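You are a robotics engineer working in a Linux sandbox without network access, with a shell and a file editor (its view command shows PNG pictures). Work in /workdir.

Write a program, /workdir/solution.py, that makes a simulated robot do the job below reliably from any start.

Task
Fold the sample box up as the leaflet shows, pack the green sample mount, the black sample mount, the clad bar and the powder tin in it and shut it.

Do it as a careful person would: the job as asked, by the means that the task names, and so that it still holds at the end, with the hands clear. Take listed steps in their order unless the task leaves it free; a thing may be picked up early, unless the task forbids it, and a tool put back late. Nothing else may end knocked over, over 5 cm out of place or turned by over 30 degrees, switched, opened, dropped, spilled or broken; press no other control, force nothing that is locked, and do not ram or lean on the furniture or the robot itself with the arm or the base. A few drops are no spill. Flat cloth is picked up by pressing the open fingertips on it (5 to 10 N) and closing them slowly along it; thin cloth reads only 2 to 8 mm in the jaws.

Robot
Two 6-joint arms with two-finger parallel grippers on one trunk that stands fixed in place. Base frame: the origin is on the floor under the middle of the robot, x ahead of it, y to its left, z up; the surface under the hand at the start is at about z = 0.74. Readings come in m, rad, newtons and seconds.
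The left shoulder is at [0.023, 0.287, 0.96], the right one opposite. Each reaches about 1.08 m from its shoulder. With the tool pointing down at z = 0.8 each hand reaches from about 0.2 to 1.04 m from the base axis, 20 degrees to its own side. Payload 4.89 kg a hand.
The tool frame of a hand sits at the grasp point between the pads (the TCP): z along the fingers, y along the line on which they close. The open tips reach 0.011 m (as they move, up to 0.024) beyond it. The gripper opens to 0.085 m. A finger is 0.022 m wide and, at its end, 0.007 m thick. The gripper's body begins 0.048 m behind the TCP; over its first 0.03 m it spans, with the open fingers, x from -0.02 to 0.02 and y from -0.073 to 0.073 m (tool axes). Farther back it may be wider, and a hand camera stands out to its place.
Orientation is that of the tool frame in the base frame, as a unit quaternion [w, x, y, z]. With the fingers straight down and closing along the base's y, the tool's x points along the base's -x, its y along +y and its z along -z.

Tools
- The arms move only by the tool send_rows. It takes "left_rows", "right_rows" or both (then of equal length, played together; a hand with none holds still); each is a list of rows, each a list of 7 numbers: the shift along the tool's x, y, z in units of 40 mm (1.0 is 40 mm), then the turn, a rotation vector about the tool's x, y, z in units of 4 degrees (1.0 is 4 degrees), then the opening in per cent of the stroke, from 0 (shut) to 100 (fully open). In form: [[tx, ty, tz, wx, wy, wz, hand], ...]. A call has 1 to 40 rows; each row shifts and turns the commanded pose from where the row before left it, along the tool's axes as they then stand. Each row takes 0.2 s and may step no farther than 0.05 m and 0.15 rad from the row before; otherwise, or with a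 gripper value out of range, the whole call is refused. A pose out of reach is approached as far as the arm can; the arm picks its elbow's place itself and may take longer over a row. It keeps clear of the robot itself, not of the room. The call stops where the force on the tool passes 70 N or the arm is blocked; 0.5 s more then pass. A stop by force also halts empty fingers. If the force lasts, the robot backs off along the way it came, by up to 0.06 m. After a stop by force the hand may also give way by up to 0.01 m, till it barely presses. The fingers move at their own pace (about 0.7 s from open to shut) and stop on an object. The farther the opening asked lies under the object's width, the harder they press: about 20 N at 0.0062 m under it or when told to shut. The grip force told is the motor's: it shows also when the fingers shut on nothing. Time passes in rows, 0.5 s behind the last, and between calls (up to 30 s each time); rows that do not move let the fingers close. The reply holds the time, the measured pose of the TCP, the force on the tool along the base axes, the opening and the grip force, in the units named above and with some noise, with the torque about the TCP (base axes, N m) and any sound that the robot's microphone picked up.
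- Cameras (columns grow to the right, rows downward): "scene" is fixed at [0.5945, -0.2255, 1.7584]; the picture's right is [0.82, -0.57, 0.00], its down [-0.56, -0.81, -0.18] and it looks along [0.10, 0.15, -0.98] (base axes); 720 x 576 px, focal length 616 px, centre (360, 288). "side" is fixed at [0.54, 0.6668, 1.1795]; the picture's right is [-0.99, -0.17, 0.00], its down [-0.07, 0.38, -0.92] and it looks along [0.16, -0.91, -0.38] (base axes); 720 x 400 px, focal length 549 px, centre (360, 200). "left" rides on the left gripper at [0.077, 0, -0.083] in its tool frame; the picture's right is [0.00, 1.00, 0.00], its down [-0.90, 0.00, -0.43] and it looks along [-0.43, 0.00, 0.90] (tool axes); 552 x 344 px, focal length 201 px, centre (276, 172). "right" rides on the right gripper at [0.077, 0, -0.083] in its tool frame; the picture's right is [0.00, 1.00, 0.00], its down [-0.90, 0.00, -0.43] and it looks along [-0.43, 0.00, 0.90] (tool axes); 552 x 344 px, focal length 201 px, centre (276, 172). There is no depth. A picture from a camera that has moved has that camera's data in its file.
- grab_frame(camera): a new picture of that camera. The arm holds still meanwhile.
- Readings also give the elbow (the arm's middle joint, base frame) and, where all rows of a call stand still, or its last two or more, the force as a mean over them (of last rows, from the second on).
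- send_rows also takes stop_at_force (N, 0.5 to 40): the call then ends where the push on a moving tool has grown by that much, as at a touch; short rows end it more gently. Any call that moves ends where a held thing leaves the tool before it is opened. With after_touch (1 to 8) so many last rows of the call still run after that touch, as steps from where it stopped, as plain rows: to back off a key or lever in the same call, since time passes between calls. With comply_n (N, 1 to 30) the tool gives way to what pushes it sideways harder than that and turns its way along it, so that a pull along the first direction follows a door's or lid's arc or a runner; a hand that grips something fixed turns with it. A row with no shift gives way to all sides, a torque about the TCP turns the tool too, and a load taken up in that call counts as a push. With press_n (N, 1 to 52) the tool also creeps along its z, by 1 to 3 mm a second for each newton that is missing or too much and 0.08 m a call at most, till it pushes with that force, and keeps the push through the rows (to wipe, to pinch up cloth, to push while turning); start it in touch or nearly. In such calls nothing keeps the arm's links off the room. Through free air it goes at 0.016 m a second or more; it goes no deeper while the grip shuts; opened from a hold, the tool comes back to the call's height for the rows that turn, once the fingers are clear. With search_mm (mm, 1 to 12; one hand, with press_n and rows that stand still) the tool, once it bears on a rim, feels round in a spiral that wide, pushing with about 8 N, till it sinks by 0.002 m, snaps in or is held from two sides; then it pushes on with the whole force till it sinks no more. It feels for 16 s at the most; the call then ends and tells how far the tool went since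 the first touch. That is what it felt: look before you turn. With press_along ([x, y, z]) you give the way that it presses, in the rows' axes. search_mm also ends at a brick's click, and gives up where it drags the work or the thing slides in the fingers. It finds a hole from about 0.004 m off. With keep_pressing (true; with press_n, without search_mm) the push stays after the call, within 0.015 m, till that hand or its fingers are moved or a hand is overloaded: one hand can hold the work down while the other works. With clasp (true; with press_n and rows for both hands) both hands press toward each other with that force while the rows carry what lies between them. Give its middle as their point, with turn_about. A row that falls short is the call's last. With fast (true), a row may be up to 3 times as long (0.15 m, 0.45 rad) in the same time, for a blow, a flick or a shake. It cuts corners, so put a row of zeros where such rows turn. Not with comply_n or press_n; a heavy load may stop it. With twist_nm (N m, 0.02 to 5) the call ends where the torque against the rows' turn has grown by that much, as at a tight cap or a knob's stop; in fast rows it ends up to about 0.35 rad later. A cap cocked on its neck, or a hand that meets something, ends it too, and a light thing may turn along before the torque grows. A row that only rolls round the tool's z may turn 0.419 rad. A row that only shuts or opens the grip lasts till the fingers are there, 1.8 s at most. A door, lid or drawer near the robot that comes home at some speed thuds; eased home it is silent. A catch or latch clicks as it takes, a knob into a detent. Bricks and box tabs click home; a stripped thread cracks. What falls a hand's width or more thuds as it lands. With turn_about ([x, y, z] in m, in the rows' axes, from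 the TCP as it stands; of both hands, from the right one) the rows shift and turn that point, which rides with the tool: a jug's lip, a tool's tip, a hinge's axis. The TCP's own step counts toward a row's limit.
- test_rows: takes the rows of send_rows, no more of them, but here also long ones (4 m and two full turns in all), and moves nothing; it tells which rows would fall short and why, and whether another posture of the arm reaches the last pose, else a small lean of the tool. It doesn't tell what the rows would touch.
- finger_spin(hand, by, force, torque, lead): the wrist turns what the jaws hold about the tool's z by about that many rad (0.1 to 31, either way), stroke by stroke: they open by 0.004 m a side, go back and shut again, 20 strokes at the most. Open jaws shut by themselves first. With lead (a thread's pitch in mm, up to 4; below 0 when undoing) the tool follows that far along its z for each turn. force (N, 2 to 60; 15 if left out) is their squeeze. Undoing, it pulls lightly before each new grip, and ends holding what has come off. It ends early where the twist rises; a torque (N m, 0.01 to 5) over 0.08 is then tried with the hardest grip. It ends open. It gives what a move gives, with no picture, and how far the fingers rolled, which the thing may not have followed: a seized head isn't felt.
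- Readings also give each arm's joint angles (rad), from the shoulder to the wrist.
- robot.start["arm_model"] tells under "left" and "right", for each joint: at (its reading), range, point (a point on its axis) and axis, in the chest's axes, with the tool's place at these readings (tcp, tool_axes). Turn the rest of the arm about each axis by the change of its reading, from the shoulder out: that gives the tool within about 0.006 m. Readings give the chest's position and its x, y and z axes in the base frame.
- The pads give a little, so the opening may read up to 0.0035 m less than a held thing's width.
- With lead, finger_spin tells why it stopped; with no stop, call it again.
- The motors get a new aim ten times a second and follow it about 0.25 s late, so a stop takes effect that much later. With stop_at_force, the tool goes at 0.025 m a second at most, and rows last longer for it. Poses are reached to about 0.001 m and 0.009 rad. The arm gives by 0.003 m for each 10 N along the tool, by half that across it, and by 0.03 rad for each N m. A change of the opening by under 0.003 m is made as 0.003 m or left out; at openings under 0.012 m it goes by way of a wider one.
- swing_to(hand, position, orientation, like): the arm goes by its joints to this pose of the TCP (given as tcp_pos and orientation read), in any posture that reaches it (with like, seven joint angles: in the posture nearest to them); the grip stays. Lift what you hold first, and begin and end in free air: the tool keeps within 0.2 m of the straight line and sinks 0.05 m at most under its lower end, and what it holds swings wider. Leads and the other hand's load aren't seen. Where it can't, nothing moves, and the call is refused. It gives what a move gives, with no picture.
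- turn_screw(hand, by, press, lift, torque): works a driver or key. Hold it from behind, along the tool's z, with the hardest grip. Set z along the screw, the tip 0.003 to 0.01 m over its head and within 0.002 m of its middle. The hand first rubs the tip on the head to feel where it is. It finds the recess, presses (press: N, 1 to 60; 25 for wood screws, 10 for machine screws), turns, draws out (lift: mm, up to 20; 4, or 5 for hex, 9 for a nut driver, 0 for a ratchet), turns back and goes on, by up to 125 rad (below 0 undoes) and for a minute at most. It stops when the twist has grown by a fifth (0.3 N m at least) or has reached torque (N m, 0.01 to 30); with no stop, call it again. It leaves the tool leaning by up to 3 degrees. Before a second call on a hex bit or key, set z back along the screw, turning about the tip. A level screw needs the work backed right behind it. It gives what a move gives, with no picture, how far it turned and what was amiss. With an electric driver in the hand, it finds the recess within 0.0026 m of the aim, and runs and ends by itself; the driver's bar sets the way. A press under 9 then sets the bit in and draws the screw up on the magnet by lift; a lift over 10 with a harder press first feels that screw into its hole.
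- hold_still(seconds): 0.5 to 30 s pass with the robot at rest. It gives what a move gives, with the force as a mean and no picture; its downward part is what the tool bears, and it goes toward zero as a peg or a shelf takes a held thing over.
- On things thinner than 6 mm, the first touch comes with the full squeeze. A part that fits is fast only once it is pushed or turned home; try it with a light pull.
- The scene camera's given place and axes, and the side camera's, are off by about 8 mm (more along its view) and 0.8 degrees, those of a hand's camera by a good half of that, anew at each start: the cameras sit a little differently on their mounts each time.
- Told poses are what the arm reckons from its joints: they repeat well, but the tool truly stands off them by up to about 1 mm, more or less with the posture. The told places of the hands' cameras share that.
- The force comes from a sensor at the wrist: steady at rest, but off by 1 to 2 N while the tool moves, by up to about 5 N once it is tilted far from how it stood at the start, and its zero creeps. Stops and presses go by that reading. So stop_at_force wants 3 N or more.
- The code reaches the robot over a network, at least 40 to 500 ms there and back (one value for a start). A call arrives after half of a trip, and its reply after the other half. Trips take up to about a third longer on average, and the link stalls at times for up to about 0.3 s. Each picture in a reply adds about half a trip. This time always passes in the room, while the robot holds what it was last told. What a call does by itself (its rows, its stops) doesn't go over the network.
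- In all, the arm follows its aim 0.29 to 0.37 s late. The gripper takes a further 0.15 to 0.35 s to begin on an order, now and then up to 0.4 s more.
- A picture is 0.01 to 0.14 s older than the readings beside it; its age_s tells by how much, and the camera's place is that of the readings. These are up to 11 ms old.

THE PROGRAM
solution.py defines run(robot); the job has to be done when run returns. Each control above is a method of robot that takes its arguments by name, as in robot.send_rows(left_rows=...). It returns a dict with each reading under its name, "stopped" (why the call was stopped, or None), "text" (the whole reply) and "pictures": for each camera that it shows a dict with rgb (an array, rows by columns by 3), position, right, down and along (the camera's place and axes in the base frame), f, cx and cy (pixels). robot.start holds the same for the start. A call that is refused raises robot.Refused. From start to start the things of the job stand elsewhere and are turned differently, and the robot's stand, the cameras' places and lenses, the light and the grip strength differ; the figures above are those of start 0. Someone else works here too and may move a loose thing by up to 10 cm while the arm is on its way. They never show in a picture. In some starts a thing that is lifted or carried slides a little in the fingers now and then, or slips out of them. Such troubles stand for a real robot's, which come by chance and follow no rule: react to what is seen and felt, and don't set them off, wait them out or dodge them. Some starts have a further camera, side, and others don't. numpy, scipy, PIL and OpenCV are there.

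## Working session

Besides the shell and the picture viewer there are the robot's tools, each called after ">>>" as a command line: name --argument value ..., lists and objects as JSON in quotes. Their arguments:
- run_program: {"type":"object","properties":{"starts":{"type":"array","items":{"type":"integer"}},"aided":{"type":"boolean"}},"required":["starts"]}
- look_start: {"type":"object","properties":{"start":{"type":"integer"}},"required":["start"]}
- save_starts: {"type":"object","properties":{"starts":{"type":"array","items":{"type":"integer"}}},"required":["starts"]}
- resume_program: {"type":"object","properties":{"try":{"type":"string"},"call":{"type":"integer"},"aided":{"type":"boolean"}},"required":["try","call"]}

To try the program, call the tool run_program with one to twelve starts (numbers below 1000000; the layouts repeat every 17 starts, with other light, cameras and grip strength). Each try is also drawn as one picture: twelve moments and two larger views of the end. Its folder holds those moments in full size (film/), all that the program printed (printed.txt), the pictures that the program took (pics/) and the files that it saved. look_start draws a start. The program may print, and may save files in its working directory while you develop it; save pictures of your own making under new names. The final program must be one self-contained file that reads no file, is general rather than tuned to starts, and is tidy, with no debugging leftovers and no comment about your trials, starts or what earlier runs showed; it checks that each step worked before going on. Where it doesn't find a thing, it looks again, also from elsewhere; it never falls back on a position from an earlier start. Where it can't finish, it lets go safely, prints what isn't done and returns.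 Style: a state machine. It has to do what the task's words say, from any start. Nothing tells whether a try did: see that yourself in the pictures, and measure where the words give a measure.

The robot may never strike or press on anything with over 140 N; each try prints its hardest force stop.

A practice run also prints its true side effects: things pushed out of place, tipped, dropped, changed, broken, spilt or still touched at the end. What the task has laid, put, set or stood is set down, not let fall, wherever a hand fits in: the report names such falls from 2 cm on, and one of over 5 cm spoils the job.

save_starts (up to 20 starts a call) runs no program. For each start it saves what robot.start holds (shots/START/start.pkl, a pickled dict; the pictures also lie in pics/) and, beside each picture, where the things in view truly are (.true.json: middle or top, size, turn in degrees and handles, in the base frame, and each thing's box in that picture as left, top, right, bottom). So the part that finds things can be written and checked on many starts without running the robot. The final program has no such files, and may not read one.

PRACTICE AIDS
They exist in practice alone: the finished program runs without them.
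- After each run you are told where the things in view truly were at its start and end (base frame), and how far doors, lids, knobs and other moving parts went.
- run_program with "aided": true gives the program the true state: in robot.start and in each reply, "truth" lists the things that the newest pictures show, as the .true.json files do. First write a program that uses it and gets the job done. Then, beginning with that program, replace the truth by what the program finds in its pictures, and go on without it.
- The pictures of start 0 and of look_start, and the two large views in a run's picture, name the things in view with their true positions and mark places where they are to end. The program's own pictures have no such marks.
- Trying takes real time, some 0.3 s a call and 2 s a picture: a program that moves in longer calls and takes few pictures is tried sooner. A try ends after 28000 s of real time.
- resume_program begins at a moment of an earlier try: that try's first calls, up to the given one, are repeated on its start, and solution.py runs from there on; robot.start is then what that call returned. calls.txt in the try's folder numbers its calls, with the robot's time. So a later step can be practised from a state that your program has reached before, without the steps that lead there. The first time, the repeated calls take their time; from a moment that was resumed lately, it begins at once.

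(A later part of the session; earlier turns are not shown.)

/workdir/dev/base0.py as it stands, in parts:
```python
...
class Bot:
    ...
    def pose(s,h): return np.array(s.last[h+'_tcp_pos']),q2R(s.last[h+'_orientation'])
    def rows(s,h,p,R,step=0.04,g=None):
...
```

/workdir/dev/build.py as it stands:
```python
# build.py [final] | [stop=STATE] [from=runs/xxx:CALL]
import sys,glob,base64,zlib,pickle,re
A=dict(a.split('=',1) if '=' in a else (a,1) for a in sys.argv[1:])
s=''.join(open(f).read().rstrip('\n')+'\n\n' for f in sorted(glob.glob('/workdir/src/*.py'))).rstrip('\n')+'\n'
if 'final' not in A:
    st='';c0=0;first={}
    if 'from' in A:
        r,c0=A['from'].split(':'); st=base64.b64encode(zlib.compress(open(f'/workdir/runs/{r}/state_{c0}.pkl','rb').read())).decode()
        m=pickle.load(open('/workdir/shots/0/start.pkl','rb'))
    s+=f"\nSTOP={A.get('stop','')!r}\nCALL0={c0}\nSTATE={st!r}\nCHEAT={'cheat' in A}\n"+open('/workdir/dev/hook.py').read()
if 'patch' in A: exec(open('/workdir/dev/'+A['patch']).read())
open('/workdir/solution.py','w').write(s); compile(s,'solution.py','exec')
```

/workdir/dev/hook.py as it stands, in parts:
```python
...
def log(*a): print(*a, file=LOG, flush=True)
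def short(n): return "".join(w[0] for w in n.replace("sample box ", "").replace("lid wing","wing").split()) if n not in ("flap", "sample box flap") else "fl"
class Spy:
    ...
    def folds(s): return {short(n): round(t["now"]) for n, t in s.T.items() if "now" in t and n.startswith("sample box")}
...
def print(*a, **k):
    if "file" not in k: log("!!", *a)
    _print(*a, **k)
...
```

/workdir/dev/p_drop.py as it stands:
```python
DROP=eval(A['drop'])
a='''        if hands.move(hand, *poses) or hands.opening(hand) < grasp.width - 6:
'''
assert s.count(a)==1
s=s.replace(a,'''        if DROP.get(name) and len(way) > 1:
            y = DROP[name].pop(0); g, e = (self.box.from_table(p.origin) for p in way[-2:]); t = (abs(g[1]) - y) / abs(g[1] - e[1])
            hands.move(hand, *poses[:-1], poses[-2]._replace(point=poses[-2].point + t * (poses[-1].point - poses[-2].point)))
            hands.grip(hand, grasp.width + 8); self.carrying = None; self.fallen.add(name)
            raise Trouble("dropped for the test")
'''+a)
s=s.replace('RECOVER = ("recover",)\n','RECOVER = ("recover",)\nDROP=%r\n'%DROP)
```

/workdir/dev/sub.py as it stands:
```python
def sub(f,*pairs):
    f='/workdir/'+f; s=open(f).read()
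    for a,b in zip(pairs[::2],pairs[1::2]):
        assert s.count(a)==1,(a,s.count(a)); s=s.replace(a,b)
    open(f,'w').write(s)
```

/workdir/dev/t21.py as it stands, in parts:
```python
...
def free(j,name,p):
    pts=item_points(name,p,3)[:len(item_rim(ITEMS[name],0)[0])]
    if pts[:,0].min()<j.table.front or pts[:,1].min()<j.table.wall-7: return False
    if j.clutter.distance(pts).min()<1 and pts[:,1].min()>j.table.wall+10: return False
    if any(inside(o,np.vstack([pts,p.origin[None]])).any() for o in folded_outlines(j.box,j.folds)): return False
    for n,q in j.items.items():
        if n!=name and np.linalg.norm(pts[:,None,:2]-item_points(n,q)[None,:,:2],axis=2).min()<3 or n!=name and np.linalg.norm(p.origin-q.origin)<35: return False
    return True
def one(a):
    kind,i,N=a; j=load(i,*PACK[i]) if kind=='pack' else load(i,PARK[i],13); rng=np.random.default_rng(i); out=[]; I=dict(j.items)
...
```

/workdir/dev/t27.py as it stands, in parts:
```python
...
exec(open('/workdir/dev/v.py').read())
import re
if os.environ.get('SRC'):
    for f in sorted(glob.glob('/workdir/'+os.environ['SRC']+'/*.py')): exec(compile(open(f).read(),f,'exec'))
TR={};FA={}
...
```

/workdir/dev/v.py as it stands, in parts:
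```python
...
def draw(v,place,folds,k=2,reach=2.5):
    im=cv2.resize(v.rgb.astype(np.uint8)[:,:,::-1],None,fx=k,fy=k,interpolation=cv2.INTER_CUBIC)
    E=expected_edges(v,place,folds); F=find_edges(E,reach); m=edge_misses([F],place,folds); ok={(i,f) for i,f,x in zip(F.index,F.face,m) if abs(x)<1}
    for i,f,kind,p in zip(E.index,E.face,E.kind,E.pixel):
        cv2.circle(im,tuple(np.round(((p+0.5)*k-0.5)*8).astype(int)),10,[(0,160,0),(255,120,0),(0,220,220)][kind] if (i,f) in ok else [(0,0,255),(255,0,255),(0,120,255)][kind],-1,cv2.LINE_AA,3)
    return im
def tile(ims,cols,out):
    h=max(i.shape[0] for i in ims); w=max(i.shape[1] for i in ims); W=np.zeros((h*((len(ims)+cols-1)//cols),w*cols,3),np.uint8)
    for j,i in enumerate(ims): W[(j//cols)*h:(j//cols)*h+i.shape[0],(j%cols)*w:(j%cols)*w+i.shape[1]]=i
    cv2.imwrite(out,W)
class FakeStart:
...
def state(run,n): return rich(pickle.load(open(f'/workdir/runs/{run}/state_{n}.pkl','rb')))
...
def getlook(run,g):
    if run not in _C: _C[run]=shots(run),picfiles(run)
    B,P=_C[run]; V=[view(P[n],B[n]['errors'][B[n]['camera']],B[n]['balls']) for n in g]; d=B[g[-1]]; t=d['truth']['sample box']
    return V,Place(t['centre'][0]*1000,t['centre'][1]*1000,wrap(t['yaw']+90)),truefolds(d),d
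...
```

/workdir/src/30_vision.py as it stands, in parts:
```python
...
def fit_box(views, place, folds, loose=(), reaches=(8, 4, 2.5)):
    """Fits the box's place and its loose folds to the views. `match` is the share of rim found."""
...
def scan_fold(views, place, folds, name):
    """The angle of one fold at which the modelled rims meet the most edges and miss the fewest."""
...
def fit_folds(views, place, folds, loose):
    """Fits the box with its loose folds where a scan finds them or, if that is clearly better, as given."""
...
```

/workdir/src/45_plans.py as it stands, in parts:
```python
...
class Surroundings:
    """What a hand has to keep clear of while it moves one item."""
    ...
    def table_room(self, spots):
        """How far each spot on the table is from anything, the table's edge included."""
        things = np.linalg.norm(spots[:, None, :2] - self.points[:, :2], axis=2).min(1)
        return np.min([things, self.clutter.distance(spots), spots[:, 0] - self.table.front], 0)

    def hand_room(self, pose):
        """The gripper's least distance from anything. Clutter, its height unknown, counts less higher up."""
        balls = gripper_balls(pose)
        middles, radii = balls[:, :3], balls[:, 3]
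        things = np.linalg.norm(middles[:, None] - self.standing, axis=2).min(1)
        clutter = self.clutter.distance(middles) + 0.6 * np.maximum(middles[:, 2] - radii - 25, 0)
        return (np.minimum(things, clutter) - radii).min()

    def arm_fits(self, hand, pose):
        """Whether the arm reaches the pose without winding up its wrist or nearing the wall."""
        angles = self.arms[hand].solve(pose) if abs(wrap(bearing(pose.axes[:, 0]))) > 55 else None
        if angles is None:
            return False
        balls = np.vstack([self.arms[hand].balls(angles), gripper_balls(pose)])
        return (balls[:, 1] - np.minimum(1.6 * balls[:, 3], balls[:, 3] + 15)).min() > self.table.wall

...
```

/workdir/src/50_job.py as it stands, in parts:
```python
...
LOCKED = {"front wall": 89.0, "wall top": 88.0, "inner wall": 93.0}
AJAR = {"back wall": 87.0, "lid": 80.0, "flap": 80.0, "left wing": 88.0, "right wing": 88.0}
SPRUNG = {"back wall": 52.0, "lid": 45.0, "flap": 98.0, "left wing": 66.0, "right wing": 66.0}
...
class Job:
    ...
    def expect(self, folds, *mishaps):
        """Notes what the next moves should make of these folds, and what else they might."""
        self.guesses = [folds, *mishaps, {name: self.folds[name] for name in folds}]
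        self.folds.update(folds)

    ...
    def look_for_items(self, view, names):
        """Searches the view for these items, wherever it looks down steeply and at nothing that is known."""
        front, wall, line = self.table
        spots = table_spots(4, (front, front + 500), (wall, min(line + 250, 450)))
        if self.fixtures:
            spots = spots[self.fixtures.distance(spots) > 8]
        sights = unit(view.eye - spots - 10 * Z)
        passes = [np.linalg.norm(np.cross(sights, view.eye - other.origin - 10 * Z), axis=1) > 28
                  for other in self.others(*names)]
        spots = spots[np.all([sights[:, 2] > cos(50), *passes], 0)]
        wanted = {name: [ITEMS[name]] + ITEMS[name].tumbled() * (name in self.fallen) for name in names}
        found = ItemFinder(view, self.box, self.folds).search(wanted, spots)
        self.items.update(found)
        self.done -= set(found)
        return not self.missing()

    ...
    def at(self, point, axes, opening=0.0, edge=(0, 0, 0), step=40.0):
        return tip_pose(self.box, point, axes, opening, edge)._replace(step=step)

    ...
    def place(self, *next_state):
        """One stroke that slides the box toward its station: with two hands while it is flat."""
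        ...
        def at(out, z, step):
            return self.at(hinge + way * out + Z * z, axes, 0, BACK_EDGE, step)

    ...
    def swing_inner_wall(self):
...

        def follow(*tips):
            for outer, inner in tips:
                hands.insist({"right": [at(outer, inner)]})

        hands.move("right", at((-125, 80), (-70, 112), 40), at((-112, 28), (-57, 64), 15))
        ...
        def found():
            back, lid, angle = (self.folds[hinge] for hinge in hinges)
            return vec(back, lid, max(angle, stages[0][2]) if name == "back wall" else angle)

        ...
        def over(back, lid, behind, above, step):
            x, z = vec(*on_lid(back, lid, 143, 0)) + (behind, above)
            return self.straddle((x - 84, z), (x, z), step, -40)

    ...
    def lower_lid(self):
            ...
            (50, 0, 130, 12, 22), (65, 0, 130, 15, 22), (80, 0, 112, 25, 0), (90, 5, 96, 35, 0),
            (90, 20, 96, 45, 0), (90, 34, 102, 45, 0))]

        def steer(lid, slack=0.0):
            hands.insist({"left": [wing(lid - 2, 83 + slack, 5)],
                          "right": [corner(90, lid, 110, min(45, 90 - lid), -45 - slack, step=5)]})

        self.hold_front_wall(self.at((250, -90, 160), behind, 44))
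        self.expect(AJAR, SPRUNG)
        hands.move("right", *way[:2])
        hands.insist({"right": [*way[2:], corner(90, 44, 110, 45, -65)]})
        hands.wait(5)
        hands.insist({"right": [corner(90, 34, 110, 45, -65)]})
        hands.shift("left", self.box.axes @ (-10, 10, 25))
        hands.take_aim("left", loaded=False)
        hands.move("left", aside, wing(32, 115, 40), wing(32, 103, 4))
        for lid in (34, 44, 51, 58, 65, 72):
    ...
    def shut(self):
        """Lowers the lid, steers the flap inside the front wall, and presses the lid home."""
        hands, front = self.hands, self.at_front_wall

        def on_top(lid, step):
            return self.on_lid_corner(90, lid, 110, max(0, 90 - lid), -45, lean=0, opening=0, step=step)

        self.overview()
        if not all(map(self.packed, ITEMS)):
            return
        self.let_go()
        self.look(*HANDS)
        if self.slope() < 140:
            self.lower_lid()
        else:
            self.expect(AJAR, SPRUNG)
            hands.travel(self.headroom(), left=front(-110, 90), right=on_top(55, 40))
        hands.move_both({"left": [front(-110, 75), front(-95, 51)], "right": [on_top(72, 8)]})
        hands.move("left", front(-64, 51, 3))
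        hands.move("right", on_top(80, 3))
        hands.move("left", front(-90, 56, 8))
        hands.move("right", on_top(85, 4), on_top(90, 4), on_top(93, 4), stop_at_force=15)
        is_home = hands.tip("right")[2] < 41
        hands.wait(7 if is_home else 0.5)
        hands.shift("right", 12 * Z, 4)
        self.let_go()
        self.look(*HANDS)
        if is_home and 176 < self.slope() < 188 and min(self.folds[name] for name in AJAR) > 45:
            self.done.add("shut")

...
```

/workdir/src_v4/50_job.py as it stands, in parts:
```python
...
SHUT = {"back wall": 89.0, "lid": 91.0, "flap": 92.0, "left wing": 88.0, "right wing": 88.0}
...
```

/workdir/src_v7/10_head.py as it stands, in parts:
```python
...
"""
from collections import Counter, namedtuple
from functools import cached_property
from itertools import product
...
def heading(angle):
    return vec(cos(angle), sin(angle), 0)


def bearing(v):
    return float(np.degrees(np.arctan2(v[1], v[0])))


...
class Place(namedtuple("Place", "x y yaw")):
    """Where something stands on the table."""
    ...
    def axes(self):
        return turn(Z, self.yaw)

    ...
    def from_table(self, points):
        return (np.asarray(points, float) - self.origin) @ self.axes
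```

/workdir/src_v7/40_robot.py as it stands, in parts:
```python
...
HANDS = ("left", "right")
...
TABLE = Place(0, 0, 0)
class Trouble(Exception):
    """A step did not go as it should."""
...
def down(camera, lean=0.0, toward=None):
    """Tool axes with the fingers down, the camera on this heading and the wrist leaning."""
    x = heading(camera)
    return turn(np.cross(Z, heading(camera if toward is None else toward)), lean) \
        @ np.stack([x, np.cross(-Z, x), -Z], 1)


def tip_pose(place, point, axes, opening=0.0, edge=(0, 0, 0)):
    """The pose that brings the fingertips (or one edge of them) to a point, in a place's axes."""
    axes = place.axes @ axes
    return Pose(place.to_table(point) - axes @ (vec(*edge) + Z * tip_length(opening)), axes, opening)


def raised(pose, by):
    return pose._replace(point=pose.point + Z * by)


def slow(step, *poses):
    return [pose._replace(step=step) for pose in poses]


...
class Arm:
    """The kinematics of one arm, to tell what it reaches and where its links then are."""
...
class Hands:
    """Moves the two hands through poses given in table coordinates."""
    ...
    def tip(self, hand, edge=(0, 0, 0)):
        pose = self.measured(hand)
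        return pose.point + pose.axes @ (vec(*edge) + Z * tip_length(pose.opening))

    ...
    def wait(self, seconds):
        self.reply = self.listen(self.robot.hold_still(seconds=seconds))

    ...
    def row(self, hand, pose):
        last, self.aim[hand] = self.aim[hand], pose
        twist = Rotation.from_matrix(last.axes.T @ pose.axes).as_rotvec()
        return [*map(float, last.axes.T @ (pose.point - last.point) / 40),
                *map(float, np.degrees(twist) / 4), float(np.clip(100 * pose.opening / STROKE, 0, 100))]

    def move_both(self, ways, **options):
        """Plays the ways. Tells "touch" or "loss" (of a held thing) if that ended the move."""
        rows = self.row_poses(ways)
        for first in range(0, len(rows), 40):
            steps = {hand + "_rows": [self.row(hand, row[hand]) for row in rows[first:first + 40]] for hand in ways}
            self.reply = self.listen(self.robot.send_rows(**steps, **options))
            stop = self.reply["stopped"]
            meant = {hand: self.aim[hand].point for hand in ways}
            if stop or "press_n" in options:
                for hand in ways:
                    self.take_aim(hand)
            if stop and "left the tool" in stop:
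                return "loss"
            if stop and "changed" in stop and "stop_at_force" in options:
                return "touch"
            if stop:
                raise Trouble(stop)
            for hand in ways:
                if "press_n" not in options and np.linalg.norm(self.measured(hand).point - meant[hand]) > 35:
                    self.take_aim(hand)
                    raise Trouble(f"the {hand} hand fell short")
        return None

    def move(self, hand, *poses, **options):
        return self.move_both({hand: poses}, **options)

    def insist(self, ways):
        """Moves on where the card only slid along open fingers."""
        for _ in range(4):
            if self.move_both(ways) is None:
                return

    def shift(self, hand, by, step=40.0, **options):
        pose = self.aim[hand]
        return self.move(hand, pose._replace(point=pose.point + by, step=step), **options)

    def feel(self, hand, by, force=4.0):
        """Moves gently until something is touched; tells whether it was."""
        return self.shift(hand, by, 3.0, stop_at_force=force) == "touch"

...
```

```bash
cd /workdir && cat > dev/t29.py <<'E'
exec(open('/workdir/dev/v.py').read())
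def finals():
    for run in sorted(os.listdir('/workdir/runs')):
        p=f'/workdir/runs/{run}/log.txt'
        if not os.path.exists(p) or int(run[:3])<50: continue
        for l in open(p):
            if l.startswith('   look#') and ' lw ' in l and ' rw ' in l and ' fl ' in l: yield run,int(l.split('#')[1].split()[0]),l.strip()
if __name__=='__main__':
    for r,n,l in finals(): print(r,l[:160])
E
python3 dev/t29.py
```

```text
050_start25 look#510 match 0.77 doubt 0.07 moved [-3.5  0.8] -1.4 miss [-0.  -0.4] -0.4 bw 90/91 l 93/92 fl 95/None lw 76/87 rw 85/87
051_start0 look#444 match 0.76 doubt 0.10 moved [-2.9 -0.3] -1.3 miss [0.  0.1] -0.4 bw 90/91 l 92/92 fl 60/None lw 90/87 rw 75/87
051_start10 look#468 match 0.76 doubt 0.07 moved [-3.8  0.7] -1.3 miss [-1.  -0.9] -0.3 bw 90/38 l 92/92 fl 65/None lw 77/87 rw 75/87
051_start3 look#503 match 0.75 doubt 0.09 moved [-3.5  0.9] -1.5 miss [-0.2 -0.4] 0.4 bw 91/35 l 92/92 fl 60/None lw 85/87 rw 90/87
051_start4 look#530 match 0.73 doubt 0.11 moved [-2.7  0.5] -1.3 miss [-0.3 -1.1] -0.0 bw 91/35 l 91/92 fl 57/None lw 90/87 rw 75/87
052_start9 look#483 match 0.26 doubt 0.21 moved [ 1.7 -0.7] 0.1 miss [ 94.2 -24.9] 0.2 bw 87/45 l 18/30 fl 48/None lw 76/73 rw 76/72
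052_start9 look#483 match 0.27 doubt 0.22 moved [ 1.7 -0.7] 0.0 miss [ 94.2 -24.8] 0.2 bw 88/45 l 16/30 fl 98/None lw 76/73 rw 75/72
052_start9 look#491 match 0.26 doubt 0.22 moved [ 1.6 -0.6] 0.1 miss [ 94.2 -24.5] 0.3 bw 87/45 l 17/30 fl 48/None lw 77/73 rw 74/72
052_start9 look#491 match 0.27 doubt 0.22 moved [ 1.7 -0.4] 0.1 miss [ 94.2 -24.5] 0.3 bw 89/45 l 15/30 fl 95/None lw 77/73 rw 75/72
052_start9 look#500 match 0.27 doubt 0.22 moved [ 1.7 -0.8] 0.0 miss [ 94.3 -24.5] 0.3 bw 88/45 l 16/30 fl 94/None lw 77/73 rw 75/72
052_start9 look#500 match 0.27 doubt 0.21 moved [ 1.9 -0.3] 0.1 miss [ 94.4 -24.6] 0.3 bw 87/45 l 17/30 fl 48/None lw 77/73 rw 76/72
052_start9 look#509 match 0.27 doubt 0.22 moved [ 1.8 -0.7] 0.2 miss [ 94.4 -24.7] 0.3 bw 88/45 l 17/30 fl 48/None lw 76/73 rw 77/72
052_start9 look#509 match 0.27 doubt 0.21 moved [ 2.  -0.4] 0.2 miss [ 94.4 -24.6] 0.3 bw 88/45 l 17/30 fl 48/None lw 77/73 rw 75/72
053_start9 look#490 match 0.84 doubt 0.09 moved [-8.1  0.4] -3.8 miss [-1.8 -0.7] -0.1 bw 89/91 l 94/92 fl 69/None lw 78/87 rw 93/87
054_start9 look#487 match 0.76 doubt 0.14 moved [-0.4  0. ] 0.0 miss [-1.4 -1. ] -0.1 bw 48/86 l 25/26 fl 98/None lw 72/73 rw 73/72
054_start9 look#520 match 0.84 doubt 0.09 moved [-1.1  1.6] -0.3 miss [-1.7 -0.5] 0.6 bw 89/91 l 94/92 fl 69/None lw 88/87 rw 88/87
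055_start9 look#469 match 0.76 doubt 0.08 moved [-1.4  2. ] -0.2 miss [-2.   0.2] 0.5 bw 82/83 l 74/72 fl 12/None lw 86/86 rw 90/87
055_start9 look#487 match 0.76 doubt 0.12 moved [ 9.  -5.1] -4.9 miss [-1.2  0.2] 0.5 bw 83/84 l 75/74 fl 51/None lw 78/86 rw 83/87
055_start9 look#505 match 0.79 doubt 0.09 moved [ 6.6 -2.2] -2.5 miss [-1.9  0. ] -0.1 bw 82/83 l 72/71 fl 25/None lw 84/86 rw 87/87
055_start9 look#523 match 0.77 doubt 0.09 moved [ 3.4 -1.3] -1.2 miss [-1.6 -0. ] -0.3 bw 81/82 l 71/69 fl 95/None lw 87/86 rw 87/86
056_start100 look#559 match 0.84 doubt 0.08 moved [-1.3  1.4] -0.5 miss [-1.1  0.7] 0.3 bw 90/91 l 94/92 fl 75/None lw 88/87 rw 88/87
056_start101 look#416 match 0.83 doubt 0.08 moved [-0.6  1.9] -0.7 miss [-0.9 -0.8] -0.3 bw 89/91 l 93/92 fl 65/None lw 78/87 rw 83/87
056_start103 look#464 match 0.83 doubt 0.07 moved [-0.1  1.3] -0.5 miss [0.2 0. ] -0.0 bw 91/91 l 92/92 fl 76/None lw 88/87 rw 78/87
056_start104 look#516 match 0.80 doubt 0.10 moved [-1.5  3.9] -0.2 miss [-1.2 -0.1] 0.3 bw 89/91 l 94/92 fl 60/None lw 88/87 rw 83/87
056_start107 look#469 match 0.77 doubt 0.10 moved [-1.1  1.6] -1.0 miss [-0.7  0.4] 0.4 bw 90/91 l 92/91 fl 67/None lw 88/87 rw 78/87
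056_start108 look#468 match 0.83 doubt 0.08 moved [-1.5  1.3] -0.5 miss [0.1 0.3] 0.1 bw 90/91 l 93/92 fl 63/None lw 88/87 rw 88/87
056_start109 look#457 match 0.87 doubt 0.11 moved [-0.3  0.7] -0.6 miss [-1.5 -0.2] -0.2 bw 90/86 l 93/92 fl 80/None lw 88/87 rw 88/87
056_start110 look#444 match 0.88 doubt 0.08 moved [-0.1  2.7] -0.5 miss [-0.7 -0.5] 0.5 bw 91/91 l 92/92 fl 80/None lw 78/87 rw 78/87
062_start104 look#618 match 0.65 doubt 0.15 moved [-0.9  3.6] -0.6 miss [-1.1 -3.5] 0.7 bw 80/91 l 17/89 fl 23/None lw 91/87 rw 1/87
062_start104 look#669 match 0.61 doubt 0.16 moved [ 0.4 -0.1] 0.0 miss [-0.6 -0.2] -0.2 bw 53/52 l 50/51 fl 104/None lw 80/73 rw 24/72
062_start104 look#699 match 0.70 doubt 0.14 moved [0.6 0.1] -0.0 miss [-0.7  0.7] 0.1 bw 50/53 l 53/51 fl 98/None lw 80/73 rw 71/72
062_start104 look#730 match 0.71 doubt 0.15 moved [ 0.8 -0.2] 0.1 miss [-0.4  0.2] 0.2 bw 48/52 l 56/51 fl 94/None lw 70/73 rw 75/72
```

```bash
cd /workdir && python3 - <<'E'
exec(open('/workdir/dev/v.py').read())
run='062_start104'
V,T,F,d=getlook(run,[616,617,618]); box=Place(*d['box']); F0=dict(d['folds']); print(F0,box,T)
SH={**F0,"back wall":90.,"lid":90.,"flap":90.,"left wing":88.,"right wing":88.}
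for nm,f in (('ajar',{**F0,**AJAR}),('shut',SH)):
    g=fit_box(V,box,f,list(AJAR)); print(nm,round(g.match,2),np.array(g.place),{k:round(g.folds[k]) for k in AJAR})
    s=dict(f)
    for n in AJAR: s[n]=scan_fold(V,g.place,s,n)
    print('  scan',{k:round(s[k]) for k in AJAR})
g=fit_box(V,box,SH,list(AJAR)); h=fit_folds(V,box,{**F0,**AJAR},list(AJAR))
tile([draw(v,x.place,x.folds,k=1.2)[:420,:660] if v.camera!='scene' else draw(v,x.place,x.folds,k=3)[800:1220,780:1440] for x in (g,h) for v in V],3,'/workdir/dev/o.png')
E
```

```text
{'floor': 0.0, 'front wall': np.float64(90.35834861051508), 'wall top': 88.0, 'inner wall': 93.0, 'back wall': 87.0, 'lid': 80.0, 'flap': 80.0, 'left side': np.float64(87.77322186982154), 'left wing': 88.0, 'left front ear': np.float64(90.03518328986289), 'left back ear': np.float64(89.55802419970505), 'right side': np.float64(86.17507542597183), 'right wing': 88.0, 'right front ear': np.float64(87.76428007168776), 'right back ear': np.float64(86.26867686030555)} Place(x=np.float64(641.825547954141), y=np.float64(-150.04433942964857), yaw=np.float64(4.383228078171858)) Place(x=642.0, y=-143.0, yaw=3.0)
ajar 0.59 [ 641.01 -146.24    3.75] {'back wall': 89, 'lid': 77, 'flap': 79, 'left wing': 88, 'right wing': 89}
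  scan {'back wall': 90, 'lid': 77, 'flap': 80, 'left wing': 88, 'right wing': 68}
shut 0.76 [ 641.42 -142.87    3.43] {'back wall': 89, 'lid': 91, 'flap': 90, 'left wing': 88, 'right wing': 88}
  scan {'back wall': 90, 'lid': 90, 'flap': 65, 'left wing': 73, 'right wing': 88}
```

View /workdir/dev/o.png

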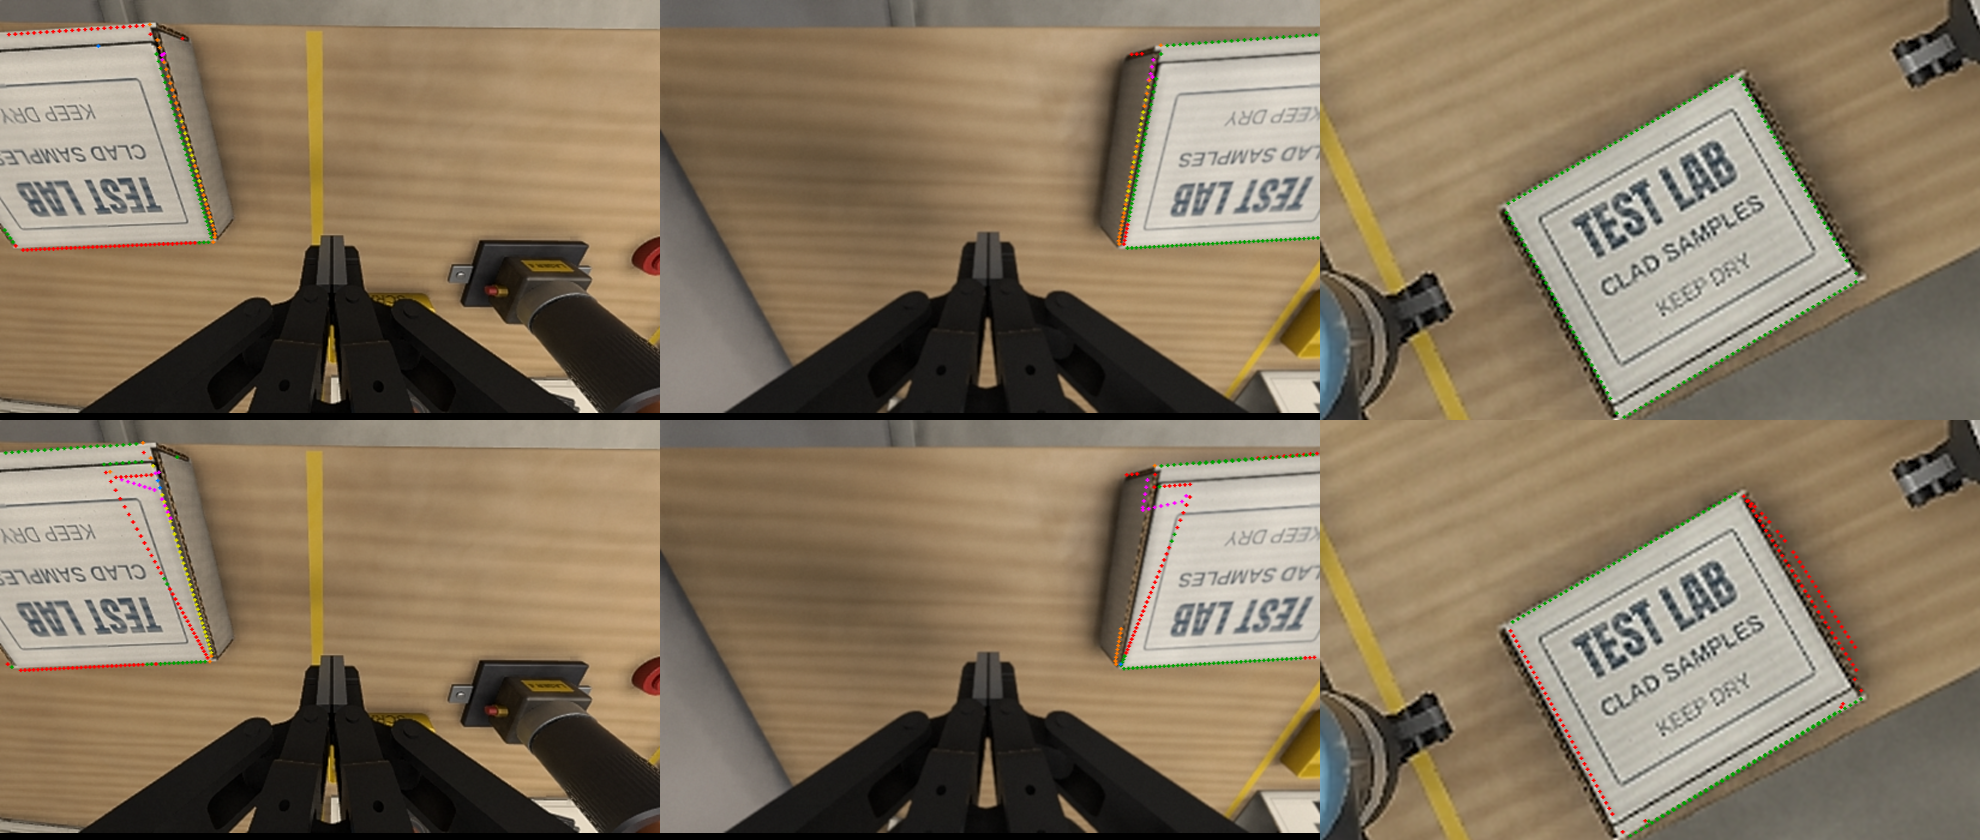

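```bash
cd /workdir && for f in runs/05[0-9]*/log.txt runs/06*/log.txt; do awk -v r=$(basename $(dirname $f)) '/^==/{s=$0; sub(/.*next /,"",s); sub(/ box.*/,"",s); k=0} /^#/{k++} /left the tool/{t=$0; sub(/.*stopped/,"stopped",t); print r, s, "call+" k, substr(t,1,34)}' $f; done | awk '{$1=""; print}' | sed 's/in row [0-9]*//' | sort | uniq -c | sort -rn | head -30; grep -rh "left the tool" runs/05[5-9]*/printed.txt runs/0[0-4]*/printed.txt | head -3; grep -n "left the tool\|\"loss\"\|insist" src/*.py | wc -l
```

```text
      5  ('lock_front',) call+10 stopped  (right hand): the
      3  ('squeeze_flap',) call+11 stopped  (right hand): the
      3  ('shut',) call+25 stopped  (right hand): the
      2  ('squeeze_flap',) call+9 stopped  (right hand): the
      2  ('lock_front',) call+9 stopped  (right hand): the
      2  ('lock_front',) call+11 stopped  (right hand): the
      1  ('shut',) call+8 stopped  (right hand): the
      1  ('shut',) call+24 stopped  (right hand): the
      1  ('shut',) call+14 stopped  (right hand): the
      1  ('shut',) call+13 stopped  (right hand): the
      1  ('park', 'black sample mount') call+6 stopped  (left hand): the
      1  ('pack', 'powder tin') call+6 stopped  (right hand): th
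      1  ('pack', 'clad bar') call+6 stopped  (right hand): the
      1  ('lock_front',) call+41 stopped  (right hand): the
      1  ('lock_front',) call+28 stopped  (right hand): the
      1  ('lock_front',) call+26 stopped  (right hand): the
      1  ('lock_front',) call+24 stopped  (right hand): the
      1  ('lock_front',) call+12 stopped  (right hand): the
#8 st | l F [ 1 -1 50] | r tip [-65.4   0.5  17.7] e [1.  0.6 2.7] 0.4 F [-2.2 -1.7  3.3] o 25.5 stopped in row 3 (right hand): the held thing left the tool; T fw:90 iw:44 wt:98
#17  | l tip [-24.7 106.8  59.4] e [  0.3 -13.1   0.9] 0.6 F [ 0.5 -0.8 -1.1] o 0.0/21 | r tip [-14.4 -68.   83.4] e [-0.9 -3.5 -1.2] 11.8 F [ 1.3 -0.7  1.9] o 44.0/0 stopped in row 3 (right hand): the held thing left the tool; T [-22.  13.   1.] -98 0 bw:91 l:47 llw:85 ls:89 rlw:56
20
```

```bash
cd /workdir && for f in runs/05[0-9]*/log.txt; do awk -v r=$(basename $(dirname $f)) '/^==/{s=$0} /left the tool/ && s ~ /shut/ {print r, p2; print r, p1; print r, $0; getline; print r, $0; print ""} {p2=p1; p1=$0}' $f; done | cut -c1-215
```

```text
054_start9 #514 1128s s |r [-34.8 -43.8 36.6] e[-1.5 1.2 -0. ] F[-1 2 2] o0.0 l:92
054_start9 #515 1136s wait |l [-100.9  46.3  52.2] e[-0.5 1.3 0. ] F[0 0 -2] o0.0 |r [-34.8 -43.8 36.5] e[-1.5 1.2 -0.1] F[-1 2 2] o0.0 
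054_start9 #516 1137s  |r [-35. -44.  46.2] e[-1.6 1. -2.4] F[-1 2 0] o0.0 stopped in row 3 (right hand): the held thing left the tool; the comma 
054_start9 #517 1140s  |l [40.5 200.3 113.4] e[0.3 0.5 -0.2] F[0 0 0] o0.0 |r [19.4 -199.4 113.9] e[-0.5 0.3 0.3] F[-1 1 0] o0.0 

056_start108 #462 991s s |r [-33.3 -45.4 38.3] e[0.2 -0.3 1.7] F[-1 1 4] o0.0 l:91
056_start108 #463 998s wait |l [-100.7  45.2  51.5] e[-0.3 0.3 -0.7] F[1 0 1] o0.0 |r [-33.2 -45.3 37.5] e[0.4 -0.2 0.9] F[1 1 3] o0.0 
056_start108 #464 1000s  |r [-33.5 -45.2 46.3] e[0.1 -0.1 -2.3] F[0 1 0] o0.0 stopped in row 3 (right hand): the held thing left the tool; the comma 
056_start108 #465 1002s  |l [56.4 198.1 112.2] e[-0.1 0.1 -1.4] F[-1 1 0] o0.0 |r [ 3.5 -198.5 113.7] e[0.2 -0.1 0.1] F[0 0 0] o0.0 bw:91

056_start110 #438 981s s |r [-33.8 -44.3 37.7] e[-0.4 0.8 1.1] F[0 0 2] o0.0 l:92
056_start110 #439 988s wait |l [-100.7  45.3  51.8] e[-0.3 0.3 -0.4] F[0 0 0] o0.0 |r [-33.8 -44.4 37.1] e[-0.4 0.7 0.5] F[0 0 2] o0.0 
056_start110 #440 990s  |r [-34.2 -44.1 46.7] e[-0.8 1. -1.9] F[0 0 0] o0.0 stopped in row 3 (right hand): the held thing left the tool; the comma 
056_start110 #441 992s  |l [50.7 199.3 112.5] e[0.  0.3 -1.1] F[0 -1 0] o0.0 |r [ 9.4 -199.  113.1] e[0.3 -0.1 -0.5] F[-1 0 0] o0.0 bw:91
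```

```bash
cd /workdir && grep -rhoE "stopped[^|]{0,70}" runs/*/log.txt runs/*/printed.txt | sed -E 's/[0-9]+(\.[0-9]+)?/N/g' | cut -c1-60 | sort | uniq -c | sort -rn | head; grep -h ": " runs/*/printed.txt | grep -i "force\|block" | head -5; grep -n "insist\|\"loss\"\|if hands.move\|if self.hands.move\|if self.move" src/*.py
```

```text
    501 stopped in row N (right hand): the force on the tool changed
    497 stopped in row N (left hand): the force on the tool changed 
     55 stopped in row N (right hand): the held thing left the tool;
      7 stopped in row N (right hand): the arm was blocked (forearm 
      7 stopped in row N (left hand): the held thing left the tool; 
      5 stopped in row N (right hand): the force on the tool passed 
      4 stopped', 'text', 'clock', 'left_tcp_pos', 'left_orientation
      3 stopped in row N (right hand): the arm was blocked; the comm
      1 stopped', 'text', 'taken', 'truth', 'pictures'] ['scene']
left_contact_force: [-0.3, -0.3, -0.1]
left_gripper_force: 0.0
right_contact_force: [-0.5, 0.1, 0.0]
right_gripper_force: 0.1
right err [  -8.9 -189.4   68.8] 5.21 stopped in row 4 (right hand): the arm was blocked; the commanded pose is now the measured one [0.068, 1.208, 0.0, 1.161, 3.875, 1.744, 3.061]
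src/40_robot.py:183:        """Plays the ways. Tells "touch" or "loss" (of a held thing) if that ended the move."""
src/40_robot.py:194:                return "loss"
src/40_robot.py:208:    def insist(self, ways):
src/40_robot.py:211:            if self.move_both(ways) is None:
src/40_robot.py:224:        if self.move_both({hand: slow(5, goal) for hand, goal in goals.items()}, stop_at_force=7):
src/40_robot.py:228:        self.insist({hand: [self.aim[hand]._replace(opening=opening)] * rows})
src/50_job.py:487:                hands.insist({"right": [at(outer, inner)]})
src/50_job.py:494:            hands.insist({"right": [at((-73.1, 14), (-73, 14))] * 5})
src/50_job.py:517:        hands.insist({"right": [at((-73.1, 13), (-73, 13))] * 6})
src/50_job.py:556:            if hands.move(hand, *map(at, np.linspace(angles, stage, 9)[1:])):
src/50_job.py:561:        hands.insist({hand: [at(angles, 36, 3)] * 4})
src/50_job.py:562:        hands.insist({hand: [at(angles, 36, 48, 12)]})
src/50_job.py:705:        if hands.move(hand, *poses) or hands.opening(hand) < grasp.width - 6:
src/50_job.py:718:        if self.hands.move(hand, raised(pose, 14)._replace(step=5), stop_at_force=5) == "touch":
src/50_job.py:768:        hands.insist({"right": [over(back, lid, 16, -18, 15), *forward, at(65, 40, 68, 15), at(65, 20)]})
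src/50_job.py:770:            hands.insist({"right": [at(flap)] * 2})
src/50_job.py:772:        hands.insist({"right": [at(flap, 10) for flap in (165, 145, 125, 105, 85)]})
src/50_job.py:773:        hands.insist({"right": [over(70, 20, 2, -18, 8), over(45, 18, 10, -18, 8), over(45, 18, 10, 60, 15)]})
src/50_job.py:787:            hands.insist({"left": [wing(lid - 2, 83 + slack, 5)],
src/50_job.py:793:        hands.insist({"right": [*way[2:], corner(90, 44, 110, 45, -65)]})
src/50_job.py:795:        hands.insist({"right": [corner(90, 34, 110, 45, -65)]})
src/50_job.py:805:                hands.insist({"right": way[::-1]})
src/50_job.py:807:        hands.insist({"left": [wing(70, 110, 5)], "right": [corner(90, 72, 110, 18, -45, lean=0, step=5)]})
src/50_job.py:855:            hands.insist({hand: slow(6, raised(hands.aim[hand], max(0, 60 - hands.tip(hand)[2])))})
```

```bash
cd /workdir && cp -r src src_v8 && python3 - <<'E'
exec(open('dev/sub.py').read())
sub('src/10_head.py','''from collections import Counter, namedtuple
''','''import re
from collections import Counter, namedtuple
''')
sub('src/40_robot.py',
'''    def move_both(self, ways, **options):
        """Plays the ways. Tells "touch" or "loss" (of a held thing) if that ended the move."""
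''','''    def move_both(self, ways, holding=False, **options):
        """Plays the ways. Tells whether a touch, or the loss of what the hand is holding, cut them short.

        Card that merely slides off the fingers also stops a call; the ways then go on from there.
        """
''',
'''                return "loss"
''','''                played = sum(map(int, re.findall(r"stopped in row (\\d+)", self.reply["text"])[:1]))
                rest = rows[np.clip(first + played - 1, first, len(rows) - 1):]
                return holding or self.move_both({hand: [row[hand] for row in rest] for hand in ways}, **options)
''',
'''                return "touch"
''','''                return True
''',
'''                    raise Trouble(f"the {hand} hand fell short")
        return None
''','''                    raise Trouble(f"the {hand} hand fell short")
        return False
''',
'''    def insist(self, ways):
        """Moves on where the card only slid along open fingers."""
        for _ in range(4):
            if self.move_both(ways) is None:
                return

''','',
'''stop_at_force=force) == "touch"''','''stop_at_force=force)''',
'''self.insist({hand: [self.aim[hand]._replace(opening=opening)] * rows})''','''self.move(hand, *[self.aim[hand]._replace(opening=opening)] * rows)''')
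sub('src/50_job.py',
'''        def follow(*tips):
            for outer, inner in tips:
                hands.insist({"right": [at(outer, inner)]})
''','''        def follow(*tips):
            for outer, inner in tips:
                hands.move("right", at(outer, inner))
''',
'''hands.insist({"right": [at((-73.1, 14), (-73, 14))] * 5})''','''hands.move("right", *[at((-73.1, 14), (-73, 14))] * 5)''',
'''hands.insist({"right": [at((-73.1, 13), (-73, 13))] * 6})''','''hands.move("right", *[at((-73.1, 13), (-73, 13))] * 6)''',
'''np.linspace(angles, stage, 9)[1:])):''','''np.linspace(angles, stage, 9)[1:]), holding=True):''',
'''hands.insist({hand: [at(angles, 36, 3)] * 4})''','''hands.move(hand, *[at(angles, 36, 3)] * 4)''',
'''hands.insist({hand: [at(angles, 36, 48, 12)]})''','''hands.move(hand, at(angles, 36, 48, 12))''',
'''if hands.move(hand, *poses) or''','''if hands.move(hand, *poses, holding=True) or''',
'''stop_at_force=5) == "touch":''','''stop_at_force=5):''',
'''hands.insist({"right": [over(back, lid, 16, -18, 15), *forward, at(65, 40, 68, 15), at(65, 20)]})''','''hands.move("right", over(back, lid, 16, -18, 15), *forward, at(65, 40, 68, 15), at(65, 20))''',
'''hands.insist({"right": [at(flap)] * 2})''','''hands.move("right", at(flap), at(flap))''',
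'''hands.insist({"right": [at(flap, 10) for flap in (165, 145, 125, 105, 85)]})''','''hands.move("right", *[at(flap, 10) for flap in (165, 145, 125, 105, 85)])''',
'''hands.insist({"right": [over(70, 20, 2, -18, 8), over(45, 18, 10, -18, 8), over(45, 18, 10, 60, 15)]})''','''hands.move("right", over(70, 20, 2, -18, 8), over(45, 18, 10, -18, 8), over(45, 18, 10, 60, 15))''',
'''            hands.insist({"left": [wing(lid - 2, 83 + slack, 5)],
                          "right": [corner''','''            hands.move_both({"left": [wing(lid - 2, 83 + slack, 5)],
                             "right": [corner''',
'''hands.insist({"right": [*way[2:], corner(90, 44, 110, 45, -65)]})''','''hands.move("right", *way[2:], corner(90, 44, 110, 45, -65))''',
'''hands.insist({"right": [corner(90, 34, 110, 45, -65)]})''','''hands.move("right", corner(90, 34, 110, 45, -65))''',
'''hands.insist({"right": way[::-1]})''','''hands.move("right", *way[::-1])''',
'''hands.insist({"left": [wing(70, 110, 5)],''','''hands.move_both({"left": [wing(70, 110, 5)],''',
'''hands.insist({hand: slow(6, raised(hands.aim[hand], max(0, 60 - hands.tip(hand)[2])))})''','''hands.shift(hand, Z * max(0, 60 - hands.tip(hand)[2]), 6)''',
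'''AJAR = {"back wall": 87.0''','''SHUT = {"back wall": 90.0, "lid": 92.0, "flap": 90.0, "left wing": 88.0, "right wing": 88.0}
AJAR = {"back wall": 87.0''',
'''        is_home = hands.tip("right")[2] < 41
        hands.wait(7 if is_home else 0.5)
''','''        is_home = hands.tip("right")[2] < 41
        if is_home:
            self.expect(SHUT, AJAR, SPRUNG)
            hands.wait(7)
''',
'''        self.items.update(found)
        self.done -= set(found)
''','''        for name, item in found.items():
            if name not in self.items or np.linalg.norm(item.origin - self.items[name].origin) > 10:
                self.done.discard(name)
        self.items.update(found)
''')
E
sed -i 's/hands.move(hand, \*poses) or/hands.move(hand, *poses, holding=True) or/' dev/p_drop.py; cat dev/p_ajar.py dev/p_caught.py; grep -n "def expect" -A5 src/50_job.py
```

```text
a='and self.visits["squeeze_flap",] < 3'; assert a in s
s=s.replace(a,'and False')
a='hands.move("left", front(-64, 51, 3))'; assert a in s
s=s.replace(a,'hands.move("left", front(-64 if self.visits["shut",] > 1 else -95, 51, 3))')
a='if np.linalg.norm(hands.force("right")) > 13:'; assert a in s
s=s.replace(a,'if np.linalg.norm(hands.force("right")) > 13 or lid == 51 and self.visits["shut",] == 1:')
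a='hands.move("left", front(-64, 51, 3))'; assert a in s
s=s.replace(a,'hands.move("left", front(-64 if self.visits["shut",] > 2 else -95, 51, 3))')
164:    def expect(self, folds, *mishaps):
165-        """Notes what the next moves should make of these folds, and what else they might."""
166-        self.guesses = [folds, *mishaps, {name: self.folds[name] for name in folds}]
167-        self.folds.update(folds)
168-
169-    def look(self, *hands):
```

```bash
cd /workdir && sed -i 's/self.expect(AJAR, SPRUNG)/self.expect(AJAR, SHUT, SPRUNG)/' src/50_job.py && grep -n "SHUT" src/*.py && python3 dev/dry.py 2 9 2>&1 | cut -c1-400 && python3 dev/build.py from=061_start104:478
```

```text
src/50_job.py:30:SHUT = {"back wall": 90.0, "lid": 92.0, "flap": 90.0, "left wing": 88.0, "right wing": 88.0}
src/50_job.py:794:        self.expect(AJAR, SHUT, SPRUNG)
src/50_job.py:828:            self.expect(AJAR, SHUT, SPRUNG)
src/50_job.py:837:            self.expect(SHUT, AJAR, SPRUNG)
The box is folded, packed and shut.
2 (np.float64(550.0),) 828 s 11 park black [l 40 -180 0>691,60] place place bend back wall bend right wing bend left wing bend flap place [l 40 -150 0>623,-118] [l 40 -180 0>676,-113] [r 28 157 0>684,-181] [r 47 -180 0>630,-184] squeeze_flap
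     {'roll_front/arms': 1, 'bend back wall/elbow r': 0.46, 'shut/arms': 9}
The box is folded, packed and shut.
9 (np.float64(500.0),) 810 s 11 park black [l 40 -180 0>641,54] place bend back wall bend right wing bend left wing bend flap [l 40 -180 0>573,-118] [l 40 -180 0>626,-113] [r 28 -146 -34>681,-410] [r 28 -146 0>634,-181] [r 47 -180 0>580,-184] squeeze_flap
     {'roll_front/arms': 1, 'bend back wall/elbow r': 0.46, 'shut/arms': 9}
```

>>> resume_program --try "061_start104" --call 478 --aided true

```text
start 104: the program ran to its end; ended at 1220 s after 98 calls; force stops 0; side effects: none; picture: runs/063_start104/film.png
truly, at the start (base frame, m): sample box middle [0.758, -0.213, 0.741], turned -112.0 degrees; green sample mount middle [0.767, 0.147, 0.75], turned 21.0 degrees; sample box inside top [0.759, -0.214, 0.743], turned -112.0 degrees; black sample mount middle [0.692, -0.015, 0.75], turned -55.0 degrees; clad bar middle [0.675, -0.387, 0.749], turned -23.0 degrees; powder tin middle [0.852, -0.468, 0.752], turned -11.0 degrees; outer cone middle [0.78, 0.265, 0.876], turned -90.0 degrees; union nut middle [0.78, 0.265, 0.839], turned -90.0 degrees; sample box right front ear middle [0.625, -0.279, 0.741], turned to 0.0 degrees (shut 90.0, open 0.0); sample box left front ear middle [0.71, -0.074, 0.741], turned to 0.0 degrees (shut 90.0, open 0.0); sample box right side middle [0.715, -0.316, 0.741], turned to 0.0 degrees (shut 90.0, open 0.0); sample box inner wall middle [0.627, -0.159, 0.741], turned to 0.0 degrees (shut 90.0, open 0.0); sample box wall top middle [0.648, -0.168, 0.741], turned to 0.0 degrees (shut 90.0, open 0.0); scrap tray middle [0.86, 0.11, 0.752], turned -90.0 degrees; sample box front wall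 middle [0.669, -0.177, 0.741], turned to -0.0 degrees (shut 90.0, open 0.0)
truly, at the end (base frame, m): sample box middle [0.643, -0.15, 0.741], turned -85.0 degrees; green sample mount middle [0.616, -0.118, 0.753], turned 81.0 degrees; sample box inside top [0.645, -0.15, 0.743], turned -85.0 degrees; black sample mount middle [0.671, -0.113, 0.753], turned 21.0 degrees; clad bar middle [0.672, -0.268, 0.77], turned 115.0 degrees; powder tin middle [0.852, -0.468, 0.752], turned -11.0 degrees; sample box wall top middle [0.57, -0.156, 0.781], turned to 90.1 degrees (shut 90.0, open 0.0); sample box front wall middle [0.567, -0.157, 0.761], turned to 89.2 degrees (shut 90.0, open 0.0); sample box inner wall middle [0.574, -0.156, 0.761], turned to 88.9 degrees (shut 90.0, open 0.0); sample box right side middle [0.651, -0.241, 0.761], turned to 89.5 degrees (shut 90.0, open 0.0)
truly, parts that move: sample box right front ear turns from 90 (shut) to 0 (open) degrees: 0 at the start, 0 to 0 on the way, 0 at the end; sample box left front ear turns from 90 (shut) to 0 (open) degrees: 0 at the start, 0 to 0 on the way, 0 at the end; sample box right side turns from 90 (shut) to 0 (open) degrees: 0 at the start, 0 to 89.5 on the way, 89.5 at the end; sample box inner wall turns from 90 (shut) to 0 (open) degrees: 0 at the start, 0 to 88.9 on the way, 88.9 at the end; sample box wall top turns from 90 (shut) to 0 (open) degrees: 0 at the start, 0 to 90.1 on the way, 90.1 at the end; sample box front wall turns from 90 (shut) to 0 (open) degrees: -0 at the start, -0 to 89.2 on the way, 89.2 at the end; sample box left back ear turns from 90 (shut) to 0 (open) degrees: 89.4 at the start, 89.4 to 89.4 on the way, 89.4 at the end; sample box left side turns from 90 (shut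) to 0 (open) degrees: 89.1 at the start, 89.1 to 89.1 on the way, 89.1 at the end
pack clad bar: no way to get at the clad bar
pack clad bar: no way to get at the clad bar
pack clad bar: no way to get at the clad bar
pack clad bar: no way to get at the clad bar
pack clad bar: no way to get at the clad bar
pack clad bar: no way to get at the clad bar
pack clad bar: no way to get at the clad bar
pack clad bar: no way to get at the clad bar
pack clad bar: no way to get at the clad bar
Gave up at 'pack clad bar'. Not done: packing the clad bar, packing the powder tin, shutting the box.
```

```bash
cd /workdir && grep -n "==\|items#\|carry\|draw_out\|!!" runs/063_start104/log.txt | cut -c1-250 | sed 's/true rfe.*bw/bw/' | head -8; python3 - <<'E'
exec(open('/workdir/dev/v.py').read())
import glob
run='063_start104'
n=sorted(int(f.split('_')[-1][:-4]) for f in glob.glob(f'/workdir/runs/{run}/state_*'))[1]
S=state(run,n); H=Hands(FakeStart(0)); H.arms={h:Arm(S['start'],h) for h in HANDS}
name='clad bar'; shape,place=S['items'][name]; print(shape,place,S['box'].from_table(place.origin))
A=Surroundings(H.arms,S['table'],S['clutter'],S['box'],S['folds'],[i for k,i in S['items'].items() if k!=name])
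top=place.origin+Z*shape.height
for toward,hand,side in product((place.yaw+90,place.yaw-90),HANDS,(1,-1)):
    pull=70*heading(toward); pose=tip_pose(TABLE,top,down(toward+90*side,45,toward),0,(0,7*side,0)); room=A.table_room(place.origin+np.outer((0,.4,.7,1),pull))
    poses=[raised(pose,60),pose,pose._replace(point=pose.point+pull)]
    print(round(toward),hand,side,room,[round(A.hand_room(p)) for p in poses],[A.arm_fits(hand,p) for p in poses],round(bearing(pose.axes[:,0])))
E
```

```text
1:== after #479 next ('find_items',) box [ 642.1 -149.8    4.4] cpu 1 bw:38 rbe:89 fw:89 wt:90 ls:89 iw:89 lbe:89 l:20 lfe:90 rw:66 lw:66 lf:67
4:   items#481 scene powde [ 851.5 -468.5    0. ] miss 0.7 green [ 615.8 -118.1   64.7] miss 0.3 black[flip] [ 669.6 -113.7  -40.3] miss 1.6 clad [side] [ 673. -268.   17.] miss 1.0
5:== after #481 next ('pack', 'clad bar') box [ 642.5 -150.     4.7] cpu 8 bw:38 rbe:89 fw:89 wt:90 ls:89 iw:89 lbe:89 l:20 lfe:90 rw:66 lw:66 lf:67
8:   items#483 scene powde [ 851.5 -468.5    0. ] miss 0.7 green [ 615.8 -118.1   64.7] miss 0.3 black[flip] [ 669.6 -113.7  -40.3] miss 1.6 clad [side] [ 672.5 -268.5   16. ] miss 0.7
9:   draw_out clad bar
10:!! pack clad bar: no way to get at the clad bar
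16:   items#491 scene powde [ 851.5 -468.5    0. ] miss 0.7 green [ 615.5 -117.6   64.3] miss 0.6 black[flip] [ 669.4 -113.5  -40.7] miss 1.7 clad [side] [ 672.5 -269.5   27. ] miss 1.6
17:== after #491 next ('pack', 'clad bar') box [ 642.  -149.7    4.3] cpu 13 bw:38 rbe:89 fw:89 wt:90 ls:89 iw:89 lbe:89 l:20 lfe:90 rw:66 lw:66 lf:67
Shape(length=28, width=18, height=60, mirror=0, colour='grey', face='plain') Place(x=np.float64(673.0), y=np.float64(-268.0), yaw=np.float64(17.0)) [  20.74 -120.07    0.  ]
107 left 1 [25.96  0.81 19.24 39.76] [82, 28, 43] [np.True_, np.True_, np.True_] -163
107 left -1 [25.96  0.81 19.24 39.76] [69, 28, 43] [False, False, False] 17
107 right 1 [25.96  0.81 19.24 39.76] [82, 28, 43] [np.True_, np.True_, np.True_] -163
107 right -1 [25.96  0.81 19.24 39.76] [69, 28, 43] [False, False, False] 17
-73 left 1 [25.96 53.3  73.82 94.34] [82, 31, 89] [False, False, False] 17
-73 left -1 [25.96 53.3  73.82 94.34] [83, 31, 89] [False, False, False] -163
-73 right 1 [25.96 53.3  73.82 94.34] [82, 31, 89] [False, False, False] 17
-73 right -1 [25.96 53.3  73.82 94.34] [83, 31, 89] [np.True_, np.True_, np.False_] -163
```

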